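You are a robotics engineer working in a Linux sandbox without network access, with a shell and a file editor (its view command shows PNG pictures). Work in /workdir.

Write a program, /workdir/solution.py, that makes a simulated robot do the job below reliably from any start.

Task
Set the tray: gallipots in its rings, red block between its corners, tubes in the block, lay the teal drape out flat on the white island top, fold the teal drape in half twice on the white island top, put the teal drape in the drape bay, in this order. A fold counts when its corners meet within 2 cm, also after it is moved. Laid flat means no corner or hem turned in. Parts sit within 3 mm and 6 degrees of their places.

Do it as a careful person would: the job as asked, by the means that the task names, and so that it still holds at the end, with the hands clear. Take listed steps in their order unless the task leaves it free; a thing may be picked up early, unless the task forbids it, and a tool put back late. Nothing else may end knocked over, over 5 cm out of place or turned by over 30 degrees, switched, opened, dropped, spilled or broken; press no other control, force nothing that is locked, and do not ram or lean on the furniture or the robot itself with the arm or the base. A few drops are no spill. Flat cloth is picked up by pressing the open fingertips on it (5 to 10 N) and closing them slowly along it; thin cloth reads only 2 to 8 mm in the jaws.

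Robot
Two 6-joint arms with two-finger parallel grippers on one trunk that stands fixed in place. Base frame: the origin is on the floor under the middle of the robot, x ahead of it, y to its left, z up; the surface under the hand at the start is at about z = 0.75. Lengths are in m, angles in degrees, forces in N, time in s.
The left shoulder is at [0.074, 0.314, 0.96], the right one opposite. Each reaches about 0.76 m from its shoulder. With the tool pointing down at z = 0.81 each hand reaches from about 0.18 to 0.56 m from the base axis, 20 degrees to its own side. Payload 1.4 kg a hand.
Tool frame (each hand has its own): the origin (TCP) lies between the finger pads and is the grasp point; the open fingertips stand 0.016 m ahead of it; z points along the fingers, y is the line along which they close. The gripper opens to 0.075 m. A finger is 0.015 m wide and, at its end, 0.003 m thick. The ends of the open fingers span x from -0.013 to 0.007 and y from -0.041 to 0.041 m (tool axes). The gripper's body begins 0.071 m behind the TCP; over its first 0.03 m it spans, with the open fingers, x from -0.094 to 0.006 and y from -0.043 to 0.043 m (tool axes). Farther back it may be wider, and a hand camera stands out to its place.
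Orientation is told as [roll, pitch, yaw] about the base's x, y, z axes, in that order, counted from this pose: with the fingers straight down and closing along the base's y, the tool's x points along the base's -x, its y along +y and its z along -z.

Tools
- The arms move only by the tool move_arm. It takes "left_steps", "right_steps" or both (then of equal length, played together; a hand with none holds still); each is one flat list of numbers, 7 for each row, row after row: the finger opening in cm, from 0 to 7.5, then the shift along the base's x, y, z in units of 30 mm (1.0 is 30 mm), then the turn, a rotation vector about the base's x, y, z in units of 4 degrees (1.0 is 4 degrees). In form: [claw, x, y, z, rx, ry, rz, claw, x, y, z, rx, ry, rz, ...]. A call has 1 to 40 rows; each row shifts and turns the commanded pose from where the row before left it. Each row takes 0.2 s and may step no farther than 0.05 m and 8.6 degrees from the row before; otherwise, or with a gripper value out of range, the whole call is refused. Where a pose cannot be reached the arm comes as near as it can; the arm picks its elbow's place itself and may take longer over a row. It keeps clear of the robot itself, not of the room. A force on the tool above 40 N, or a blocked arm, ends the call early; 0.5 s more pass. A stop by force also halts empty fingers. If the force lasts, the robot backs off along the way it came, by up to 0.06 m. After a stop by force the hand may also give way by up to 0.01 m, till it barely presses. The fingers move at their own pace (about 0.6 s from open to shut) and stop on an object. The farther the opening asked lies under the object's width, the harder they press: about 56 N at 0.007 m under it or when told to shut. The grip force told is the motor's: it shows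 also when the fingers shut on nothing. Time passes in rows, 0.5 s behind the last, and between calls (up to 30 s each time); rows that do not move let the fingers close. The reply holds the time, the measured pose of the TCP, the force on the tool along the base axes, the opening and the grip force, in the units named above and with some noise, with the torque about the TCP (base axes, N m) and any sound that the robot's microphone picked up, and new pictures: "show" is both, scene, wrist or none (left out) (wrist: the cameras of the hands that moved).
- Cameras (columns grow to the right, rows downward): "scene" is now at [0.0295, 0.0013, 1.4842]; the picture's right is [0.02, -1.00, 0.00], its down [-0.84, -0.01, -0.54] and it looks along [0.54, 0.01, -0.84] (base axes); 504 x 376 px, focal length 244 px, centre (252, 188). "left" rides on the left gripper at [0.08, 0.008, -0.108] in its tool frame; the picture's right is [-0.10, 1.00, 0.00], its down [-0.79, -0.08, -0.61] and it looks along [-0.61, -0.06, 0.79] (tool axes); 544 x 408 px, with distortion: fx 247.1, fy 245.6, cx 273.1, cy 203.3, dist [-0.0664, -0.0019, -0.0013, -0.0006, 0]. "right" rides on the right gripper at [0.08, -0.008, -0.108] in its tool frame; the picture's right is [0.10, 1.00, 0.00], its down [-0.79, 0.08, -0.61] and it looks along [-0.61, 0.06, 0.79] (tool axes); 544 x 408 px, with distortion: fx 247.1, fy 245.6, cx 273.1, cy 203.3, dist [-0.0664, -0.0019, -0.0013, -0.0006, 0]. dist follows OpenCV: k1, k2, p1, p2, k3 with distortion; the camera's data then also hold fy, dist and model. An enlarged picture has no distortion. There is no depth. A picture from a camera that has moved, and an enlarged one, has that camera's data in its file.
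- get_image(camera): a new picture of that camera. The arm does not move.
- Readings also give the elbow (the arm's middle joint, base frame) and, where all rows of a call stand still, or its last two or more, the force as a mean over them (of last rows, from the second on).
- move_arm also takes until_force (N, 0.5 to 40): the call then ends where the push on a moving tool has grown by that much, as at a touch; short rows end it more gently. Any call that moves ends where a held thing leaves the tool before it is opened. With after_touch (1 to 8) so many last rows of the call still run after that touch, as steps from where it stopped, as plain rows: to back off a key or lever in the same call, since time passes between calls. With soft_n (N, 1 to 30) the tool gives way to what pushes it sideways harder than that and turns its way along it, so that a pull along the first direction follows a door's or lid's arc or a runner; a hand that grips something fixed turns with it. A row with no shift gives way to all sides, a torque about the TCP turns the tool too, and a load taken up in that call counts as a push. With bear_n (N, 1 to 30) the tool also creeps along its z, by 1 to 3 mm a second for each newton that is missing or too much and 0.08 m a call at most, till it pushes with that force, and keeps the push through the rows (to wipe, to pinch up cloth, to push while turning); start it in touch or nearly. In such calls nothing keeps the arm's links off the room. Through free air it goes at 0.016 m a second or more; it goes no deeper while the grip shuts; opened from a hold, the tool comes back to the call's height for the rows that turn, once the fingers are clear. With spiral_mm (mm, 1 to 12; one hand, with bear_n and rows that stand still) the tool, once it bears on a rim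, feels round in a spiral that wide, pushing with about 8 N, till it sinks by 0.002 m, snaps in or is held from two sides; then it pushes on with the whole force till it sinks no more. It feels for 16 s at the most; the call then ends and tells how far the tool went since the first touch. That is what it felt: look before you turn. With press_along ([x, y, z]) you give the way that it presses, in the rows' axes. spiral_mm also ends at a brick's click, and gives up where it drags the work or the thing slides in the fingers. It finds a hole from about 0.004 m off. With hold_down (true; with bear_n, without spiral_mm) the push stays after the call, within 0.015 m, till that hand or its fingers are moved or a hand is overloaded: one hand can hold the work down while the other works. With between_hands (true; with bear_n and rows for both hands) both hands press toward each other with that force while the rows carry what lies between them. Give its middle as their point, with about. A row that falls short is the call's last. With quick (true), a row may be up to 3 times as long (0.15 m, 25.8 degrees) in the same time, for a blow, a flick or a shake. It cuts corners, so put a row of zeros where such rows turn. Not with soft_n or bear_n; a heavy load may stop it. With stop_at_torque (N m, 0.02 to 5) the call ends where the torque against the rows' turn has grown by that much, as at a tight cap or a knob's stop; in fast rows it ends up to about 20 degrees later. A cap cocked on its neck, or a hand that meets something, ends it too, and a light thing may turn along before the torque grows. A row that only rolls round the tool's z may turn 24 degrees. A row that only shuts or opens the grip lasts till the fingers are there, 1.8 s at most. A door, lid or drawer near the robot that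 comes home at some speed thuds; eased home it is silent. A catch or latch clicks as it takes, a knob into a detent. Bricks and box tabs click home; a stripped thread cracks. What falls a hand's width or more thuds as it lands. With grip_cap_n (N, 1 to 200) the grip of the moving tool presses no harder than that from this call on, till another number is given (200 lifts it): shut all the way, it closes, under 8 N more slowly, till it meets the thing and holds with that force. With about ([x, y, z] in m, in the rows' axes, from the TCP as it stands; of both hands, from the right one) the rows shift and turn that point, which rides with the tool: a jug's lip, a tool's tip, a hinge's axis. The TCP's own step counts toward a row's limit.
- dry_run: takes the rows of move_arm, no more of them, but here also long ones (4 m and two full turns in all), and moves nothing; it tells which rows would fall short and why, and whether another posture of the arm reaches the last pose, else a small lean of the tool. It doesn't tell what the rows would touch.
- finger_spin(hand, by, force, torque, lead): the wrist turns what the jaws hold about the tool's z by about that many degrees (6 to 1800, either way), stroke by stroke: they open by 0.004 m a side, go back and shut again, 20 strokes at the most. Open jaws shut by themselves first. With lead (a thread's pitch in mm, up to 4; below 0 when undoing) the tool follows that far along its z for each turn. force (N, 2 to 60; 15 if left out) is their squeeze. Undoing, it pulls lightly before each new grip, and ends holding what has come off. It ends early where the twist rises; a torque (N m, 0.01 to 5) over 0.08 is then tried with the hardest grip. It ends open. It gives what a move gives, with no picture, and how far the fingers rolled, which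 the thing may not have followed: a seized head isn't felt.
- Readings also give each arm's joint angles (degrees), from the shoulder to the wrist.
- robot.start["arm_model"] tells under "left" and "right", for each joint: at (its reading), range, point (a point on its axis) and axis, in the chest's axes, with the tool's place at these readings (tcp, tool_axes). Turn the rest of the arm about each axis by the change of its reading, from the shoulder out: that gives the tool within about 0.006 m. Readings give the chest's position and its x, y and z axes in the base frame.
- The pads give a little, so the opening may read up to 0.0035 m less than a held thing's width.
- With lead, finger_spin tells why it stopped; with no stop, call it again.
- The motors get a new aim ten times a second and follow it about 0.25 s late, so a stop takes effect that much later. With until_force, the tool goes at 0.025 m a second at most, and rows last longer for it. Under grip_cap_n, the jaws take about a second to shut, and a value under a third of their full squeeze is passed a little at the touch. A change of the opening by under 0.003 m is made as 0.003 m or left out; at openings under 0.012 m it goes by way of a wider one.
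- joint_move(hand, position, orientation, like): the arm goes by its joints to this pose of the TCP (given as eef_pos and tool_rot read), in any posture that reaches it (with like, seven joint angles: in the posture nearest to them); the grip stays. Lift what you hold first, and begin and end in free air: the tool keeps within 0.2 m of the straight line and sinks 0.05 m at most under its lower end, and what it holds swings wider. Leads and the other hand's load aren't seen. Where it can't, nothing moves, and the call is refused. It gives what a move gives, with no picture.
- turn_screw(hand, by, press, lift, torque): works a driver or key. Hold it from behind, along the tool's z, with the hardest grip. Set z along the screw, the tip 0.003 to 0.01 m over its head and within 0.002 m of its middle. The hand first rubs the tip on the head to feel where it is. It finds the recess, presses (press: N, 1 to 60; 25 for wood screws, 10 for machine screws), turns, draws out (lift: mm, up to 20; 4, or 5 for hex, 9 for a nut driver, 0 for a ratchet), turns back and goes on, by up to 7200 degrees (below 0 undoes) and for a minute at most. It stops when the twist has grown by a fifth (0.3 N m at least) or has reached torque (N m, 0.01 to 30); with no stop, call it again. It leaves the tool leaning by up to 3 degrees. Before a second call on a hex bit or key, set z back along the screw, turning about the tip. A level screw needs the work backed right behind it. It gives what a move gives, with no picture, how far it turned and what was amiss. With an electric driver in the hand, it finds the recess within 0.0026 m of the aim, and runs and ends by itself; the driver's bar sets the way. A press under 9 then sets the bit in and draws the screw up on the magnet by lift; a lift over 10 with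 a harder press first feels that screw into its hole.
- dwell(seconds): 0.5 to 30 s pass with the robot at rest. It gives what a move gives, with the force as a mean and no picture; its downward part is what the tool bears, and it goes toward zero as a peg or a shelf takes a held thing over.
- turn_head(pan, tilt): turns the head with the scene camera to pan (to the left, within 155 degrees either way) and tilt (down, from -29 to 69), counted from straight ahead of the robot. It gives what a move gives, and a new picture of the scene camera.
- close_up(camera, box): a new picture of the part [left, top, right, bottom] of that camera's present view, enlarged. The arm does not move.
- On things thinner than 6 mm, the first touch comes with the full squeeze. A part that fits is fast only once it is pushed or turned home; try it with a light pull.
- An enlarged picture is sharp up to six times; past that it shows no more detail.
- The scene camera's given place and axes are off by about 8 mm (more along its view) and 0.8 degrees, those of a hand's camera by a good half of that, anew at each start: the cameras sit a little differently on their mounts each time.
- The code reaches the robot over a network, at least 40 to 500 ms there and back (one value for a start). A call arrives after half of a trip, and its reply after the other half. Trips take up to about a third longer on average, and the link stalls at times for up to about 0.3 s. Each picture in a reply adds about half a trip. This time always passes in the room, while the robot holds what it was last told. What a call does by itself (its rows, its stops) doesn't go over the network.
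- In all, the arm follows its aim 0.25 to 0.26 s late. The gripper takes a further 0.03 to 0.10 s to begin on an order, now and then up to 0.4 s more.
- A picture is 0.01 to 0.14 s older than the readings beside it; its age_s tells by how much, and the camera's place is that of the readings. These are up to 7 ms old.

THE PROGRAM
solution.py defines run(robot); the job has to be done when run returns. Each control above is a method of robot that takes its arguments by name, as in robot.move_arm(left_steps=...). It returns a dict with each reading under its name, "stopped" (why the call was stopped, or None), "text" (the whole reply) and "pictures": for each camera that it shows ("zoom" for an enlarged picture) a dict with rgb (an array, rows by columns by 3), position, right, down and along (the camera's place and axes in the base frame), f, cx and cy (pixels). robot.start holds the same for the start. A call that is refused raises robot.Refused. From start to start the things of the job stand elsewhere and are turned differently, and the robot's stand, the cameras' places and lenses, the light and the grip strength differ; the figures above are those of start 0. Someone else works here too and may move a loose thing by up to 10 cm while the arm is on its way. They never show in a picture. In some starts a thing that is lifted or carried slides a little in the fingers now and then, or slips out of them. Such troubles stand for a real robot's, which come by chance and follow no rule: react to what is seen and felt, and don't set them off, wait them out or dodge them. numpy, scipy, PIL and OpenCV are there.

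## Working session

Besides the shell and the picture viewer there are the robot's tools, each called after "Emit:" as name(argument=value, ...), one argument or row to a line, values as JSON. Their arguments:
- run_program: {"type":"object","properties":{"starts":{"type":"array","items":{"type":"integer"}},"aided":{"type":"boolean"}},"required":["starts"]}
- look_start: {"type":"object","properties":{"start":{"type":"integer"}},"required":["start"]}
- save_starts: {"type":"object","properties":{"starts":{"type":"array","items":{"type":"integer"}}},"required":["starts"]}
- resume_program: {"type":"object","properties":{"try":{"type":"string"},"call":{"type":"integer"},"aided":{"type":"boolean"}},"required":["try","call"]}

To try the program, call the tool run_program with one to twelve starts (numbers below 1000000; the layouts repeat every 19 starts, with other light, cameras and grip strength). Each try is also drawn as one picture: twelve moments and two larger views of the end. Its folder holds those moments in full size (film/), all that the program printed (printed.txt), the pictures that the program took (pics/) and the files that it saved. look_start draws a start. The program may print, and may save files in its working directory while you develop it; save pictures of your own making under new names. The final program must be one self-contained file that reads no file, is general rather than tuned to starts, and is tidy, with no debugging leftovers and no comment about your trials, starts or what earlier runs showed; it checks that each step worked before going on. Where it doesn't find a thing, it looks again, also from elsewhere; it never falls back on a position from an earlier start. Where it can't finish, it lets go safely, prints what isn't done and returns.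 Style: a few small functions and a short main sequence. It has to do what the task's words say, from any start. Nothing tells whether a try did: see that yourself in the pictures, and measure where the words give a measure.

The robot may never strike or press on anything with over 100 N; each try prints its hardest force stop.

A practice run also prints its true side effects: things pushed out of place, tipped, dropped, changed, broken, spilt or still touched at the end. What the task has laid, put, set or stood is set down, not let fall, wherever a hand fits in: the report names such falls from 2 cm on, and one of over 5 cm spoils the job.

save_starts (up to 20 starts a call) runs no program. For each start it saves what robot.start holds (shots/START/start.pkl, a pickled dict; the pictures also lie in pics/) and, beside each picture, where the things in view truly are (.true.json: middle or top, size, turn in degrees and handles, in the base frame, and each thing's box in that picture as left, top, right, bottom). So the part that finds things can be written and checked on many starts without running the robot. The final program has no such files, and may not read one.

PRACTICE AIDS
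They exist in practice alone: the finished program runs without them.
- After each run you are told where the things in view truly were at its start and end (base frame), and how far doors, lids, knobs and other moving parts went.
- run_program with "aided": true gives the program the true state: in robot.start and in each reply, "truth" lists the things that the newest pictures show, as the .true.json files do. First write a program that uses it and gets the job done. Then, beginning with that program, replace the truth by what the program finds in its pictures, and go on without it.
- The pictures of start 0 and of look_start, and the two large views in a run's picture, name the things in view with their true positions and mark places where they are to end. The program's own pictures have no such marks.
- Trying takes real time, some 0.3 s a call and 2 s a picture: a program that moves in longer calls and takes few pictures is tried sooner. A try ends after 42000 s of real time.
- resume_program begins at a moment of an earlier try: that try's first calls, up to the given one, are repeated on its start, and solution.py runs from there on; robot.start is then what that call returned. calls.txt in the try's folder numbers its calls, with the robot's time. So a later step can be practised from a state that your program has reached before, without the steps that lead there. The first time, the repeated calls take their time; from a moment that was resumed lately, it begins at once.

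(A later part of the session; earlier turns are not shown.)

```bash
cd /workdir && ls && ls dev && cat b.sh r.sh && wc -l dev/p*.py dev/y0.py dev/d0.py dev/dbg.py && cat dev/p1_base.py
```

```text
__pycache__
b.sh
dev
pics
r.sh
runs
shots
solution.py
start0
tmp
c0.py
c1.py
c2.py
c3.py
c4.py
c5.py
c6.py
c7.py
d0.py
dbg.py
e1.py
e10.py
e11.py
e12.py
e13.py
e14.py
e15.py
e16.py
e17.py
e18.py
e19.py
e2.py
e20.py
e21.py
e22.py
e23.py
e3.py
e4.py
e5.py
e6.py
e7.py
e8.py
e9.py
lib0.py
p1_base.py
p2_calib.py
p3_parts.py
p4_drape_sight.py
p5_drape.py
y0.py
z0.py
z1.py
#!/bin/bash
# development build: parts + debug hooks + experiment
cd /workdir; cat dev/p[0-9]_*.py dev/dbg.py "$@" > solution.py; python3 -m py_compile solution.py && date
#!/bin/bash
# resume build: r.sh RUN1,RUN2 DUMPNAME files...
cd /workdir; python3 - "$1" "$2" <<'PY'
import sys,base64,pickle
L=[]
for r in sys.argv[1].split(','):
    b=open(f'runs/{r}/{sys.argv[2]}.pkl','rb').read(); L.append(base64.b64encode(b)); print(r,'resume at call',pickle.loads(b)['n'])
open('tmp/state.py','w').write(f'STATE={L!r}\n')
PY
shift; shift; ./b.sh tmp/state.py "$@"
  450 dev/p1_base.py
  250 dev/p2_calib.py
  354 dev/p3_parts.py
   90 dev/p4_drape_sight.py
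  294 dev/p5_drape.py
  106 dev/y0.py
   46 dev/d0.py
   72 dev/dbg.py
 1662 total
"""Sets the transfer tray, then spreads the teal drape, folds it twice and lays it in its bay."""
import cv2
import numpy as np
from scipy.optimize import least_squares
from scipy.spatial.transform import Rotation

TOP = 0.75                     # height of the island top
FLOOR = TOP + 0.004            # height of the tray's floor
UP = np.array([0.0, 0.0, 1.0])
FINGERS_DOWN = np.diag([-1.0, 1.0, -1.0])
OPEN = 0.075


class Failed(Exception):
    """A step did not work, and trying again has not helped."""


class Slipped(Failed):
    """A thing has left its place or the fingers; the step can begin again."""


# ---------------------------------------------------------------- geometry

def turn(vector):
    return cv2.Rodrigues(np.asarray(vector, float))[0]


def turn_between(a, b):
    return Rotation.from_matrix(b[:3, :3] @ a[:3, :3].T).as_rotvec()


def frame(origin, axes=np.eye(3)):
    pose = np.eye(4)
    pose[:3, :3], pose[:3, 3] = axes, origin
    return pose


def shifted(pose, shift, spin=(0, 0, 0)):
    """The pose moved, and turned about its own origin, in base axes."""
    return frame(pose[:3, 3] + shift, turn(spin) @ pose[:3, :3])


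def gap(a, b):
    return np.r_[b[:3, 3] - a[:3, 3], turn_between(a, b)]


def placed(pose, points):
    return np.asarray(points, float) @ pose[:3, :3].T + pose[:3, 3]


def level(xy, z):
    return np.array([xy[0], xy[1], z])


def unit(vector):
    return vector / np.linalg.norm(vector, axis=-1, keepdims=True)


def heading(vector):
    return np.degrees(np.arctan2(vector[1], vector[0]))


def toward(yaw):
    return np.array([np.cos(np.radians(yaw)), np.sin(np.radians(yaw)), 0.0])


def wrapped(angle, period=360):
    return (angle + period / 2) % period - period / 2


def hand_pose(point, yaw, lean=0.0):
    """Tool pose with a level closing line, the fingers leaning towards yaw."""
    return frame(point, turn(UP * np.radians(yaw)) @ turn([0, -np.radians(lean), 0]) @ FINGERS_DOWN)


class View:
    """A picture with its camera: `told` is the camera's pose as read, `pose` the corrected one."""

    def __init__(self, picture, correct, cast):
        axes = np.stack([picture["right"], picture["down"], picture["along"]], axis=1)
        self.told = frame(picture["position"], Rotation.from_matrix(axes).as_matrix())
        self.correct = correct
        self.refresh()
        self.lens = np.array([[picture["f"], 0, picture["cx"] - 0.5],
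                              [0, picture.get("fy", picture["f"]), picture["cy"] - 0.5], [0, 0, 1]])
        self.dist = np.array(picture.get("dist", np.zeros(5)), float)
        self.rgb = (picture["rgb"] / cast).astype(np.float32)
        self.size = np.array(self.rgb.shape[1::-1])

    def refresh(self):
        self.pose = self.correct(self.told)

    @property
    def origin(self):
        return self.pose[:3, 3]

    def project(self, points):
        local = placed(np.linalg.inv(self.pose), points)
        flat = local[..., :2] / np.maximum(local[..., 2:], 1e-3)
        x, y = np.moveaxis(np.clip(flat, -1.6, 1.6), -1, 0)
        k1, k2, p1, p2, k3 = self.dist
        r2 = x * x + y * y
        k = 1 + r2 * (k1 + r2 * (k2 + r2 * k3))
        bent = [x * k + 2 * p1 * x * y + p2 * (r2 + 2 * x * x), y * k + 2 * p2 * x * y + p1 * (r2 + 2 * y * y)]
        return np.stack(bent, axis=-1) * self.lens.diagonal()[:2] + self.lens[:2, 2]

    def local_rays(self, pixels):
        pixels = np.asarray(pixels, float).reshape(-1, 1, 2)
        if not len(pixels):
            return np.zeros((0, 3))
        flat = cv2.undistortPointsIter(pixels, self.lens, self.dist, None, None, (3, 20, 1e-6))[:, 0]
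        return np.c_[flat, np.ones(len(flat))]

    def rays(self, pixels):
        return self.local_rays(pixels) @ self.pose[:3, :3].T

    def on_level(self, pixels, z):
        return meet_level(self.origin, self.rays(pixels), z)

    def shows(self, pixels, margin=3):
        return np.all((pixels > margin) & (pixels < self.size - 1 - margin), axis=-1)

    def sample(self, image, points):
        return sample(image, self.project(points))


def meet_level(origin, rays, z):
    return origin + rays * ((z - origin[2]) / np.minimum(rays[:, 2], -1e-6))[:, None]


def sample(image, pixels):
    """Image values at fractional pixels, which come as rows by columns by 2."""
    pixels = pixels.astype(np.float32)
    return cv2.remap(image, pixels[..., 0], pixels[..., 1], cv2.INTER_LINEAR, borderMode=cv2.BORDER_REPLICATE)


def colour_cast(rgb):
    """A camera's colour cast, judged from the lighter ones of the pixels that are nearly grey."""
    some = rgb[::4, ::4].reshape(-1, 3).astype(float)
    some = some[(some.max(1) < 250) & (some.min(1) > 0.55 * some.max(1)) & (some.min(1) > 50)]
    if len(some) < 200:
        return np.ones(3)
    some = some[some[:, 0] >= np.median(some[:, 0])]
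    return np.median(some / some.mean(1, keepdims=True), axis=0)


# ---------------------------------------------------------------- arms

JOINTS = [0, 1, 3, 4, 5, 6]                                    # the third reading is no joint
FRICTION = np.radians([0.2, 0.55, 0.45, 0.45, 0.4, 0.35])      # how far a moving joint trails its aim
STIFFNESS = np.array([80.0, 80, 80, 20, 10, 10])               # N m / rad
SAG = 0.00015                                                  # m / N by which the arm bends unread
ELBOW_BENT = np.radians(27)
STAND = np.array([0.176, 0.44, 0.858])                          # the arms keep out of this box round the robot
HAND_BALLS = np.array([[0.08, 0, -0.108, 0.026], [0.03, 0, -0.14, 0.015],          # camera and its rod
                       [-0.044, 0.018, -0.112, 0.046], [-0.044, -0.018, -0.112, 0.046],
                       [-0.01, 0.042, -0.09, 0.018], [-0.01, -0.042, -0.09, 0.018], [-0.03, 0, -0.06, 0.035]])
LINK_RADII = (0.06, 0.045, 0.04, 0.04)
NO_BALLS = np.zeros((0, 4))


class Arm:
    """Kinematics of one arm, with the errors of its joint readings and of its camera's mount."""

    def __init__(self, side, start):
        model, chest = start["arm_model"][side], np.array(start["chest position"])
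        self.side = side
        self.zero = np.radians(model["at"])[JOINTS]
        self.limits = np.radians(model["range"])[JOINTS] + np.radians([4, -4])
        self.limits[2, 0] = ELBOW_BENT
        self.points = np.array(model["point"])[JOINTS] + chest
        self.axes = unit(np.array(model["axis"])[JOINTS])
        self.tool = frame(model["tcp"] + chest, Rotation.from_matrix(np.transpose(model["tool_axes"])).as_matrix())
        self.offsets, self.mount = np.zeros(6), np.zeros(6)
        self.lead = np.array([-FRICTION, FRICTION])   # aim minus angle, turning down and up
        self.way = np.zeros(6)
        self.obstacles = NO_BALLS
        self.read(start)
        self.aim, self.opening = self.angles, OPEN

    def read(self, reply):
        axes = Rotation.from_euler("xyz", reply[self.side + "_tool_rot"], degrees=True).as_matrix()
        told = frame(reply[self.side + "_eef_pos"], axes @ FINGERS_DOWN)
        self.angles = np.radians(reply[self.side + "_joint angles"])[JOINTS]
        pose, jacobian = self.forward(self.angles)
        weight = np.array([1, 1, 1, 0.1, 0.1, 0.1])
        self.angles = self.angles + damped_solve(jacobian * weight[:, None], gap(pose, told) * weight, 0.05)
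        self.told = told
        self.width = reply[self.side + "_width"]
        self.force = np.array(reply[self.side + "_contact_force"])

    def chain(self, angles):
        """The joints' points and axes, and the tool's pose, at these joint angles."""
        chain, points, axes = np.eye(4), [], []
        for point, axis, angle in zip(self.points, self.axes, angles - self.zero):
            points.append(placed(chain, point))
            axes.append(chain[:3, :3] @ axis)
            spin = turn(axis * angle)
            chain = chain @ frame(point - spin @ point, spin)
        return np.array(points), np.array(axes), chain @ self.tool

    def forward(self, angles):
        """Tool pose and Jacobian at these joint angles."""
        points, axes, pose = self.chain(angles)
        return pose, np.vstack([np.cross(axes, pose[:3, 3] - points).T, axes.T])

    def hull(self, angles):
        """Balls, as x, y, z and radius, that cover the hand and then the arm."""
        points, _, pose = self.chain(angles)
        links = [np.c_[np.linspace(a, b, 7), np.full(7, radius)]
                 for a, b, radius in zip(points[1:], points[2:], LINK_RADII)]
        return np.vstack([np.c_[placed(pose, HAND_BALLS[:, :3]), HAND_BALLS[:, 3]], *links])

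    def solve(self, pose, angles=None):
        """Joint readings that put the tool at this true pose, and whether they reach it."""
        if angles is None:
            swing = np.radians(self.bearing(pose[:3, 3])) * self.axes[0, 2]
            angles = np.r_[swing, np.radians([25, 95, 50, 90, 0])]
        weight, miss = np.array([1, 1, 1, 0.2, 0.2, 0.2]), 0
        for _ in range(30):
            now, jacobian = self.forward(angles + self.offsets)
            error = gap(now, pose) * weight
            if np.linalg.norm(error) < 5e-5 or abs(miss - np.linalg.norm(error)) < 0.01 * miss:
                break
            miss = np.linalg.norm(error)
            step = damped_solve(jacobian * weight[:, None], error, 0.01)
            angles = np.clip(angles + step * min(1, 0.4 / np.abs(step).max()), *self.limits.T)
        return angles, np.linalg.norm(error) < 1e-3

    def strain(self, pose, other=NO_BALLS, force=0):
        """How awkward a pose is: infinite where it is out of reach or the hand has no room."""
        angles, found = self.solve(pose)
        if not found or np.any(np.abs(angles[:, None] - self.limits) < 0.05) or self.room(angles, force) < 0:
            return np.inf
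        crowding = max(0, 0.045 - ball_gap(self.hull(angles + self.offsets), other))
        return max(0, 50 - np.degrees(angles[2])) + 1500 * crowding

    def reaches(self, *poses):
        return all(self.strain(pose) < np.inf for pose in poses)

    def room(self, angles, force=0):
        """The hand's distance from the robot's stand, from the island and from what stands on it."""
        aim = angles + self.yielding(angles, -UP * force) if force else angles
        told, true = self.hull(aim)[:len(HAND_BALLS)], self.hull(angles + self.offsets)
        stand = (np.abs(told[:, :3]) - told[:, 3:] - STAND).max(1).min()
        return min(stand, (true[:, 2] - true[:, 3]).min() - TOP - 0.006, ball_gap(true, self.obstacles))

    def yielding(self, angles, push):
        """How far the joints' aims have to lie beyond their angles for the tool to push so."""
        return self.forward(angles)[1][:3].T @ push / STIFFNESS

    def bearing(self, point):
        return heading(point - self.points[0])

    def true_tool(self, angles, told, offsets):
        return self.forward(angles + offsets)[0] @ np.linalg.inv(self.forward(angles)[0]) @ told

    @property
    def pose(self):
        return self.true_tool(self.angles, self.told, self.offsets)

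    @property
    def point(self):
        return self.pose[:3, 3]

    def correct_by(self, shift):
        """Takes it that the tool truly lies shifted by so much from where it was thought to be."""
        self.offsets = self.offsets + damped_solve(self.forward(self.angles)[1], np.r_[shift, 0, 0, 0], 0.02)

    def camera_correction(self):
        """A function from the camera's told pose to its true one, for the present posture."""
        angles, told = self.angles, self.told

        def correct(camera, errors=None):
            errors = np.r_[self.offsets, self.mount] if errors is None else errors
            on_tool = shifted(np.linalg.inv(told) @ camera, errors[6:9], errors[9:])
            return self.true_tool(angles, told, errors[:6]) @ on_tool
        return correct

    def aims(self, poses, push):
        """Joint aims that follow the poses, leading friction and pushing with the given force."""
        angles, aims = self.angles, []
        for pose in poses:
            before, angles = angles, self.solve(pose, angles)[0]
            if np.linalg.norm(self.forward(angles + self.offsets)[0][:3, 3] - pose[:3, 3]) > 0.01:
                raise Failed(f"a place is out of the {self.side} arm's reach")
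            self.way = np.clip(self.way + (angles - before) / np.radians(0.06), -1, 1)
            lead = (self.lead[0] * (1 - self.way) + self.lead[1] * (1 + self.way)) / 2
            aims.append(angles + lead + self.yielding(angles, push))
        self.goal = angles
        return aims

    def learn_lead(self):
        self.aim = self.angles + np.clip(self.aim - self.angles, -0.035, 0.035)
        short = np.clip(self.goal - self.angles, -0.01, 0.01) * 0.6
        self.lead += np.outer([1, 0], short * (self.way < -0.5)) + np.outer([0, 1], short * (self.way > 0.5))
        self.lead = np.clip(self.lead, np.array([-3 * FRICTION, -FRICTION]), np.array([FRICTION, 3 * FRICTION]))

    def row(self, aim, opening):
        step = gap(self.forward(self.aim)[0], self.forward(aim)[0])
        self.aim = aim
        return [opening * 100, *(step[:3] / 0.03), *(np.degrees(step[3:]) / 4)]


def ball_gap(some, others):
    gaps = np.linalg.norm(some[:, None, :3] - others[:, :3], axis=2) - some[:, 3:] - others[:, 3]
    return gaps.min(initial=1.0)


def damped_solve(matrix, wanted, damping):
    return matrix.T @ np.linalg.solve(matrix @ matrix.T + damping ** 2 * np.eye(len(wanted)), wanted)


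def steps_needed(a, b, shift, degrees):
    step = gap(a, b)
    return max(1, int(np.ceil(max(np.linalg.norm(step[:3]) / shift, np.degrees(np.linalg.norm(step[3:])) / degrees))))


class Rig:
    """The robot: moves its arms along true poses and takes pictures with corrected cameras."""

    def __init__(self, robot):
        self.robot = robot
        self.left, self.right = self.arms = [Arm(side, robot.start) for side in ("left", "right")]
        self.head_errors = np.zeros(6)
        self.casts = {camera: colour_cast(picture["rgb"]) for camera, picture in robot.start["pictures"].items()}
        self.scene = self.view(robot.start["pictures"]["scene"])
        self.eyes = {arm: (self.view(robot.start["pictures"][arm.side], arm), arm.pose) for arm in self.arms}

    def other(self, arm):
        return self.right if arm is self.left else self.left

    def hull_beside(self, arm):
        other = self.other(arm)
        return other.hull(other.angles + other.offsets)

    def view(self, picture, arm=None):
        if arm:
            return View(picture, arm.camera_correction(), self.casts[arm.side])
        return View(picture, self.correct_head, self.casts["scene"])

    def correct_head(self, camera, errors=None):
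        errors = self.head_errors if errors is None else errors
        return camera @ frame(errors[:3], turn(errors[3:]))

    def call(self, tool, **arguments):
        reply = getattr(self.robot, tool)(**arguments)
        for arm in self.arms:
            if arm.side + "_eef_pos" in reply:
                arm.read(reply)
        return reply

    def look(self, arm=None):
        """A whole picture from this arm's camera, or from the head's."""
        camera = arm.side if arm else "scene"
        view = self.view(self.call("get_image", camera=camera)["pictures"][camera], arm)
        if not arm:
            self.scene = view
        return view

    def zoom(self, points, arm=None):
        """A picture from this arm's camera, or from the head's, enlarged to hold these points."""
        whole = self.scene
        if arm:
            whole, hand = self.eyes[arm]
            points = placed(hand @ np.linalg.inv(arm.pose), points)
        pixels, size = whole.project(points), whole.size
        half = size / 2 * np.clip((np.ptp(pixels, axis=0) / size).max(), 1 / 6, 1)
        middle = np.clip((pixels.min(0) + pixels.max(0)) / 2, half, size - half)
        box = [int(round(edge)) for edge in (*(middle - half), *(middle + half))]
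        return self.view(self.call("close_up", camera=arm.side if arm else "scene", box=box)["pictures"]["zoom"], arm)

    def play(self, aims, openings=None, **options):
        """Sends the arms through joint aims; returns why they were stopped, or None."""
        if self.clearance(aims) < 0.008:
            raise Failed("the arms would get in each other's way")
        rows = {arm: [] for arm in aims}
        for index in range(len(next(iter(aims.values())))):
            ends = {arm: (arm.aim, aims[arm][index]) for arm in aims}
            parts = max(steps_needed(arm.forward(a)[0], arm.forward(b)[0], 0.047, 8) for arm, (a, b) in ends.items())
            for arm, (a, b) in ends.items():
                opening = openings[arm][index] if openings else arm.opening
                rows[arm] += [arm.row(a + (b - a) * (part + 1) / parts, opening) for part in range(parts)]
                arm.opening = opening
        for first in range(0, len(next(iter(rows.values()))), 40):
            steps = {arm.side + "_steps": np.ravel(rows[arm][first:first + 40]).tolist() for arm in aims}
            reply = self.call("move_arm", **steps, **options)
            halted = [arm for arm in aims if reply["stopped"] or f"{arm.side} hand out of reach" in reply["text"]]
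            for arm in halted:
                arm.aim, arm.way = arm.angles, np.zeros(6)
            if halted:
                return reply["stopped"] or "out of reach"
        return None

    def clearance(self, aims):
        """How near the arms come to each other on their way through these joint aims."""
        count = len(next(iter(aims.values())))
        hulls = [[arm.hull(angles + arm.offsets) for angles in aims.get(arm, [arm.angles] * count)] for arm in self.arms]
        return min(map(ball_gap, *hulls))

    def move(self, paths, speed=0.18, push=(0, 0, 0), learn=True, **options):
        """Takes each arm in straight lines through its poses, all in step."""
        last, poses = {arm: arm.pose for arm in paths}, {arm: [] for arm in paths}
        for index in range(len(next(iter(paths.values())))):
            count = max(steps_needed(last[arm], paths[arm][index], speed * 0.2, 7.5) for arm in paths)
            for arm in paths:
                step = gap(last[arm], paths[arm][index])
                poses[arm] += [shifted(last[arm], step[:3] * part, step[3:] * part)
                               for part in np.arange(1, count + 1) / count]
                last[arm] = paths[arm][index]
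        stopped = self.play({arm: arm.aims(poses[arm], np.array(push)) for arm in paths}, **options)
        if learn and not stopped and not np.any(push):
            for arm in paths:
                arm.learn_lead()
        return stopped

    def travel(self, goals, **options):
        """Swings each arm through the free air to its pose, round its own base and evenly in height."""
        if not all(arm.solve(pose)[1] for arm, pose in goals.items()):
            raise Failed("a place is out of reach")
        ends = {arm: (arm.angles, arm.solve(pose)[0]) for arm, pose in goals.items()}
        count = max(max(steps_needed(arm.pose, goals[arm], 0.033, 5.5), int(np.abs(b - a).max() / 0.11))
                    for arm, (a, b) in ends.items())
        paths = {arm: [arm.forward(angles + arm.offsets)[0] for angles in np.linspace(a, b, count + 1)[1:]]
                 for arm, (a, b) in ends.items()}
        for arm, path in paths.items():
            for pose, z in zip(path, np.linspace(arm.point[2], path[-1][2, 3], count + 1)[1:]):
                pose[2, 3] = z
        return self.move(paths, speed=0.23, **options)

    def settle(self, poses, within=0.001, tries=4):
        """Repeats a move until friction leaves the tools no farther off than that."""
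        for _ in range(tries):
            off = {arm: [pose] for arm, pose in poses.items() if np.linalg.norm(pose[:3, 3] - arm.point) > within}
            if not off or self.move(off):
                break

    def press(self, arm, pose, force):
        """Presses on a surface that is expected at this pose; returns how much lower it was felt."""
        self.move({arm: [shifted(pose, UP * 0.012)]}, speed=0.1)
        stages = [(0.009, 0), (0.006, 0), (0.003, 0), (0, 0), (0, 1 / 3), (0, 2 / 3), (0, 1)]
        self.play({arm: [arm.aims([shifted(pose, UP * z)], -UP * force * part)[0] for z, part in stages]})
        lower = pose[2, 3] - arm.point[2] - force * SAG
        arm.correct_by(UP * lower)
        return lower

    def grip(self, arms, opening, steps=1, **options):
        openings = {arm: np.linspace(arm.opening, opening, steps + 1)[1:] for arm in arms}
        return self.play({arm: [arm.aim] * steps for arm in arms}, openings, **options)
```

```bash
cd /workdir && cat dev/p2_calib.py
```

```text
# ---------------------------------------------------------------- outlines and shapes

def colours(view, blur=0.7):
    return cv2.split(cv2.GaussianBlur(view.rgb, (0, 0), blur))


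def grown(mask, pixels):
    return cv2.dilate(mask.astype(np.uint8), np.ones((3, 3)), iterations=int(pixels)) > 0


def blobs(mask, least=10):
    """The connected parts of a mask, largest first."""
    count, labels, stats, _ = cv2.connectedComponentsWithStats(mask.astype(np.uint8))
    areas = stats[1:, cv2.CC_STAT_AREA]
    return [labels == index + 1 for index in np.argsort(-areas)[:40] if areas[index] >= least]


def pixels_of(mask):
    return np.argwhere(mask)[:, ::-1]


def outline(view, mask, shade):
    """Pixels round a mask, each moved to where the shade rises most steeply outwards."""
    contours = cv2.findContours(mask.astype(np.uint8), cv2.RETR_LIST, cv2.CHAIN_APPROX_NONE)[0]
    pixels = np.vstack([contour[:, 0] for contour in contours if len(contour) > 10] + [np.zeros((0, 2), int)])
    if not len(pixels):
        return pixels
    pixels = pixels[::1 + len(pixels) // 1500]
    soft = cv2.GaussianBlur(mask.astype(np.float32), (0, 0), 1.2)
    slope = np.stack([cv2.Sobel(soft, -1, 1, 0), cv2.Sobel(soft, -1, 0, 1)], axis=-1)
    out = -unit(slope[pixels[:, 1], pixels[:, 0]] + 1e-6)
    steps = np.arange(-2.5, 4.1, 0.25)
    profile = sample(shade, pixels[:, None] + out[:, None] * steps[:, None])
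    rise = profile[:, 4:] - profile[:, :-4]
    best, top = rise.argmax(1), rise.max(1)
    weight = np.maximum(rise - 0.6 * top[:, None], 0) * (np.abs(np.arange(rise.shape[1]) - best[:, None]) < 7)
    pixels = pixels + out * (weight @ steps[2:-2] / (weight.sum(1) + 1e-9))[:, None]
    return pixels[(top > 6) & (best > 0) & (best < rise.shape[1] - 1) & view.shows(pixels)]


def box_distance(x, y, half_x, half_y):
    dx, dy = np.abs(x) - half_x, np.abs(y) - half_y
    return np.hypot(np.maximum(dx, 0), np.maximum(dy, 0)) + np.minimum(np.maximum(dx, dy), 0)


def robust_fit(misses, start, sizes, scales):
    """Least squares that heeds outliers less and less."""
    for scale in scales:
        fit = least_squares(misses, start, loss="cauchy", f_scale=scale, x_scale=sizes, max_nfev=30)
        start = fit.x
    return fit


# ---------------------------------------------------------------- the tray's blue marks

# The tray's frame lies on its floor, in the middle of the row of marks, x towards the drape bay.
RINGS = np.array([[0, 0.0894, 0], [0, 0.0194, 0]])
CORNERS = np.array([0, -0.0738, 0])
MARK_HEIGHT = 0.006
BAY = np.array([0.186, 0, 0])
TRAY_RIM = np.array([[-0.057, 0.13, 0.016], [-0.057, -0.13, 0.016], [0.313, -0.13, 0.016], [0.313, 0.13, 0.016]])


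def marks_distance(points):
    """Distance of tray points from the rings and corners, which both widen towards their tops."""
    x, y, z = points.T
    flare = 0.0016 * np.maximum(0, 2 * z / MARK_HEIGHT - 1)
    radius = np.minimum(*[np.hypot(x, y - ring[1]) for ring in RINGS])
    x, y = np.abs(x) - 0.0199, np.abs(y - CORNERS[1]) - 0.0341
    wall, leg = (0.0031 - flare) / 2, 0.00665
    return np.minimum.reduce([np.maximum(radius - 0.0249, 0.0208 + flare - radius),
                              box_distance(x + wall, y + leg, wall, leg), box_distance(x + leg, y + wall, leg, wall)])


def marks_misses(camera, rays):
    """How far rays from a camera, posed in the tray's frame, are from grazing the marks."""
    rays = rays @ camera[:3, :3].T
    return np.min([marks_distance(meet_level(camera[:3, 3], rays, z)) for z in np.linspace(0, MARK_HEIGHT, 5)], axis=0)


def blue_mask(view):
    red, green, blue = colours(view)
    blueness = (blue - red) / (blue + red + 8)
    sure = (blueness > 0.28) & (blue > green * 1.15) & (blue - red > 20)
    maybe = ((blueness > 0.17) & (blue > green * 1.05)) | (red < 22)
    return cv2.morphologyEx((maybe & grown(sure, max(3, view.lens[0, 0] / 60))).astype(np.uint8),
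                            cv2.MORPH_CLOSE, np.ones((3, 3))) > 0


def tray_frame(place):
    return frame(level(place, FLOOR), turn(UP * place[2]))


def grid_of(xs, ys, z):
    return np.stack([*np.meshgrid(xs, ys, indexing="ij"), np.full((len(xs), len(ys)), z)], axis=-1)


def search_tray(view):
    """Where a whole picture shows the marks, as x, y and turn, or None."""
    red, _, blue = colours(view, 0.5)
    grid = grid_of(np.arange(0.1, 0.75, 0.002), np.arange(-0.5, 0.65, 0.002), FLOOR + MARK_HEIGHT / 2)
    blueness = view.sample(np.clip((blue - red) / (blue + red + 30), 0, 0.3), grid)
    patch = grid_of(np.arange(-35, 36) * 0.002, np.arange(-70, 71) * 0.002, 0.0)
    best = (0.45, None)
    for yaw in np.radians(np.arange(-30, 31, 3)):
        marks = marks_distance(patch.reshape(-1, 3) @ turn(UP * yaw)).reshape(patch.shape[:2]) < 0.0005
        match = cv2.matchTemplate(blueness, cv2.GaussianBlur(marks.astype(np.float32), (0, 0), 1.3),
                                  cv2.TM_CCOEFF_NORMED)
        row, column = np.unravel_index(match.argmax(), match.shape)
        if match.max() > best[0]:
            best = (match.max(), np.r_[grid[row + 35, column + 70, :2], yaw])
    return best[1]


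def sight_marks(view, tray, doubt=0.06, hidden=None):
    """The camera's pose in the tray's frame and the covariance of that finding, or None."""
    pixels = outline(view, blue_mask(view), view.rgb[..., 0] * 0.8 + view.rgb[..., 1] * 0.2)
    if hidden is not None:
        pixels = pixels[~hidden[tuple(np.round(pixels).astype(int).T[::-1])]]
    guess, rays = np.linalg.inv(tray) @ view.pose, view.local_rays(pixels)
    points = meet_level(guess[:3, 3], rays @ guess[:3, :3].T, 0.003)
    near = marks_distance(points) < doubt + 0.005
    rays, points = rays[near], points[near][::1 + near.sum() // 100]
    if len(rays) < 120:
        return None

    def camera(twist):
        return frame(twist[:3], turn(twist[3:])) @ guess

    def misses(twist, skip, stiffness):
        pose = camera(twist)
        return np.r_[marks_misses(pose, rays[::skip]) * guess[2, 3] / pose[2, 3], twist[2:] * [4, 1, 1, 1] * stiffness]

    def mismatch(twist):
        return np.clip(marks_distance(points @ turn(twist[3:]).T + twist[:3]), 0, 0.006).sum()
    shifts, starts = np.arange(-doubt, doubt + 1e-6, 0.005), []
    for start in sorted((np.array([x, y, 0, 0, 0, yaw * doubt]) for x in shifts for y in shifts for yaw in (-1.2, 0, 1.2)),
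                        key=mismatch):
        if len(starts) < 3 and all(np.linalg.norm((start - other)[:2]) > 0.012 for other in starts):
            starts.append(start)
    sizes = [0.002] * 3 + [0.02] * 3
    rough = min((robust_fit(lambda twist: misses(twist, 4, 0.002 / doubt), start, sizes, [0.006, 0.002])
                 for start in starts), key=lambda fit: fit.cost)
    fit = robust_fit(lambda twist: misses(twist, 1, 0.0003 / doubt), rough.x, sizes, [0.001, 0.0004])
    blur = max(0.0007, 0.8 * np.linalg.norm(guess[:3, 3]) / view.lens[0, 0])
    if np.percentile(np.abs(fit.fun), 70) > blur or np.linalg.norm(fit.x[3:]) > 0.17 or abs(fit.x[2]) > 0.03:
        return None
    return camera(fit.x), np.linalg.inv(fit.jac.T @ fit.jac + 1e-9 * np.eye(6)) * 0.0008 ** 2


def sight_fingertips(view, arm):
    """Rays to the two open fingertips in the camera's axes, or None."""
    shade, tips = cv2.GaussianBlur(view.rgb.max(2), (0, 0), 0.7), []
    for column, row in view.project(placed(arm.pose, FINGERTIPS)).astype(int):
        part = cv2.resize(shade[row - 35:row + 45, column - 30:column + 30], None, fx=4, fy=4,
                          interpolation=cv2.INTER_CUBIC)
        dark, bright = np.percentile(part[-40:], 15), np.median(part[:60])
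        finger = [blob for blob in blobs(part < dark + 0.4 * (bright - dark)) if blob[-1].any()]
        if bright < 2 * dark or not finger:
            return None
        columns, rows = pixels_of(finger[0]).T
        tips.append([column - 30.4 + columns[rows < rows.min() + 8].mean() / 4, row - 35.4 + rows.min() / 4])
    return unit(view.local_rays(tips))


FINGERTIPS = np.array([[0.003, 0.0392, 0.0155], [0.003, -0.0392, 0.0155]])
ARM_DOUBT = np.r_[np.radians([0.6, 0.6, 0.8, 3, 3, 3]), [0.005] * 3, np.radians([0.45] * 3)]
HEAD_DOUBT = np.r_[0.006, 0.006, 0.012, np.radians([0.8] * 3)]
SIGHT_DOUBT = np.r_[[0.001] * 3, np.radians([0.2] * 3)]


def calibrate(rig, place, sightings, fingertips):
    """Finds the tray's place and the errors of arms and cameras that agree with all sightings."""
    owners = {rig.left: slice(3, 15), rig.right: slice(15, 27), None: slice(27, 33)}
    doubts = np.r_[ARM_DOUBT, ARM_DOUBT, HEAD_DOUBT]
    weights = [np.linalg.cholesky(np.linalg.inv(spread + np.diag(SIGHT_DOUBT ** 2))).T for *_, spread in sightings]

    def misses(values):
        found = [values[3:] / doubts]
        for (arm, view, camera, _), weight in zip(sightings, weights):
            twist = np.linalg.inv(tray_frame(values)) @ view.correct(view.told, values[owners[arm]])
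            found.append(weight @ gap(np.eye(4), twist @ np.linalg.inv(camera)))
        for arm, on_tool, rays in fingertips:
            mount = values[owners[arm]][6:]
            expected = placed(np.linalg.inv(shifted(on_tool, mount[:3], mount[3:])), FINGERTIPS)
            found.append(np.ravel(unit(expected) - rays) / 0.003)
        return np.concatenate(found)
    values = least_squares(misses, np.r_[place, np.zeros(30)], loss="soft_l1", f_scale=2, x_scale=0.01).x
    for arm in rig.arms:
        arm.offsets, arm.mount = np.split(values[owners[arm]], 2)
    rig.head_errors = values[owners[None]]
    rig.scene.refresh()
    return tray_frame(values)


def rest_pose(arm):
    side = np.sign(arm.points[0, 1])
    return hand_pose([0.17, side * 0.53, 0.94], side * 50)


def viewing_pose(point, yaw, lean, distance):
    """A hand pose from which the camera sees the point above the fingertips."""
    pose = hand_pose(point, yaw, lean)
    eye, sight = np.array([0.08, 0, -0.108]), unit(np.array([-0.22, 0, 0.97]))
    return shifted(pose, -pose[:3, :3] @ (eye + sight * distance))


def head_views(rig):
    """Whole pictures from the head, first towards the middle of the work and then round about."""
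    for pan, tilt in ((-6, 58), (-30, 55), (20, 55), (0, 45)):
        rig.scene = rig.view(rig.call("turn_head", pan=pan, tilt=tilt)["pictures"]["scene"])
        yield rig.scene


def get_bearings(rig):
    """Finds the tray, and learns from its marks how the cameras and the hands really stand."""
    rig.travel({arm: rest_pose(arm) for arm in rig.arms})
    place = next((place for place in map(search_tray, head_views(rig)) if place is not None), None)
    if place is None:
        raise Failed("the tray's marks were not found")
    tray, sightings, fingertips = tray_frame(place), [], []
    view = rig.zoom(placed(tray, [[-0.04, 0.14, 0], [0.04, -0.14, 0]]))
    seen = sight_marks(view, tray, 0.015)
    if not seen:
        raise Failed("the tray's marks were not made out")
    sightings.append((None, view, *seen))
    for arm in rig.arms:
        wanted, middle = len(sightings) + 4, arm.bearing(tray[:3, 3]) * 0.7
        for yaw, lean, distance in ((-40, 10, 0.24), (0, 0, 0.18), (40, 15, 0.22), (0, 28, 0.2),
                                    (-20, 20, 0.26), (20, 10, 0.26)):
            poses = (viewing_pose(placed(tray, [0, -0.002 * more, 0]), middle + yaw, lean + more, distance)
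                     for more in range(0, 36, 4))
            pose = next((pose for pose in poses if arm.reaches(pose)), None)
            if pose is None:
                continue
            rig.travel({arm: pose})
            view = rig.look(arm)
            seen, tips = sight_marks(view, tray), sight_fingertips(view, arm)
            if seen:
                sightings.append((arm, view, *seen))
            if tips is not None:
                fingertips.append((arm, np.linalg.inv(arm.told) @ view.told, tips))
            if len(sightings) == wanted:
                break
        if len(sightings) < wanted - 2:
            raise Failed(f"the {arm.side} hand's camera did not find the tray's marks")
        rig.travel({arm: rest_pose(arm)})
    return calibrate(rig, place, sightings, fingertips)
```

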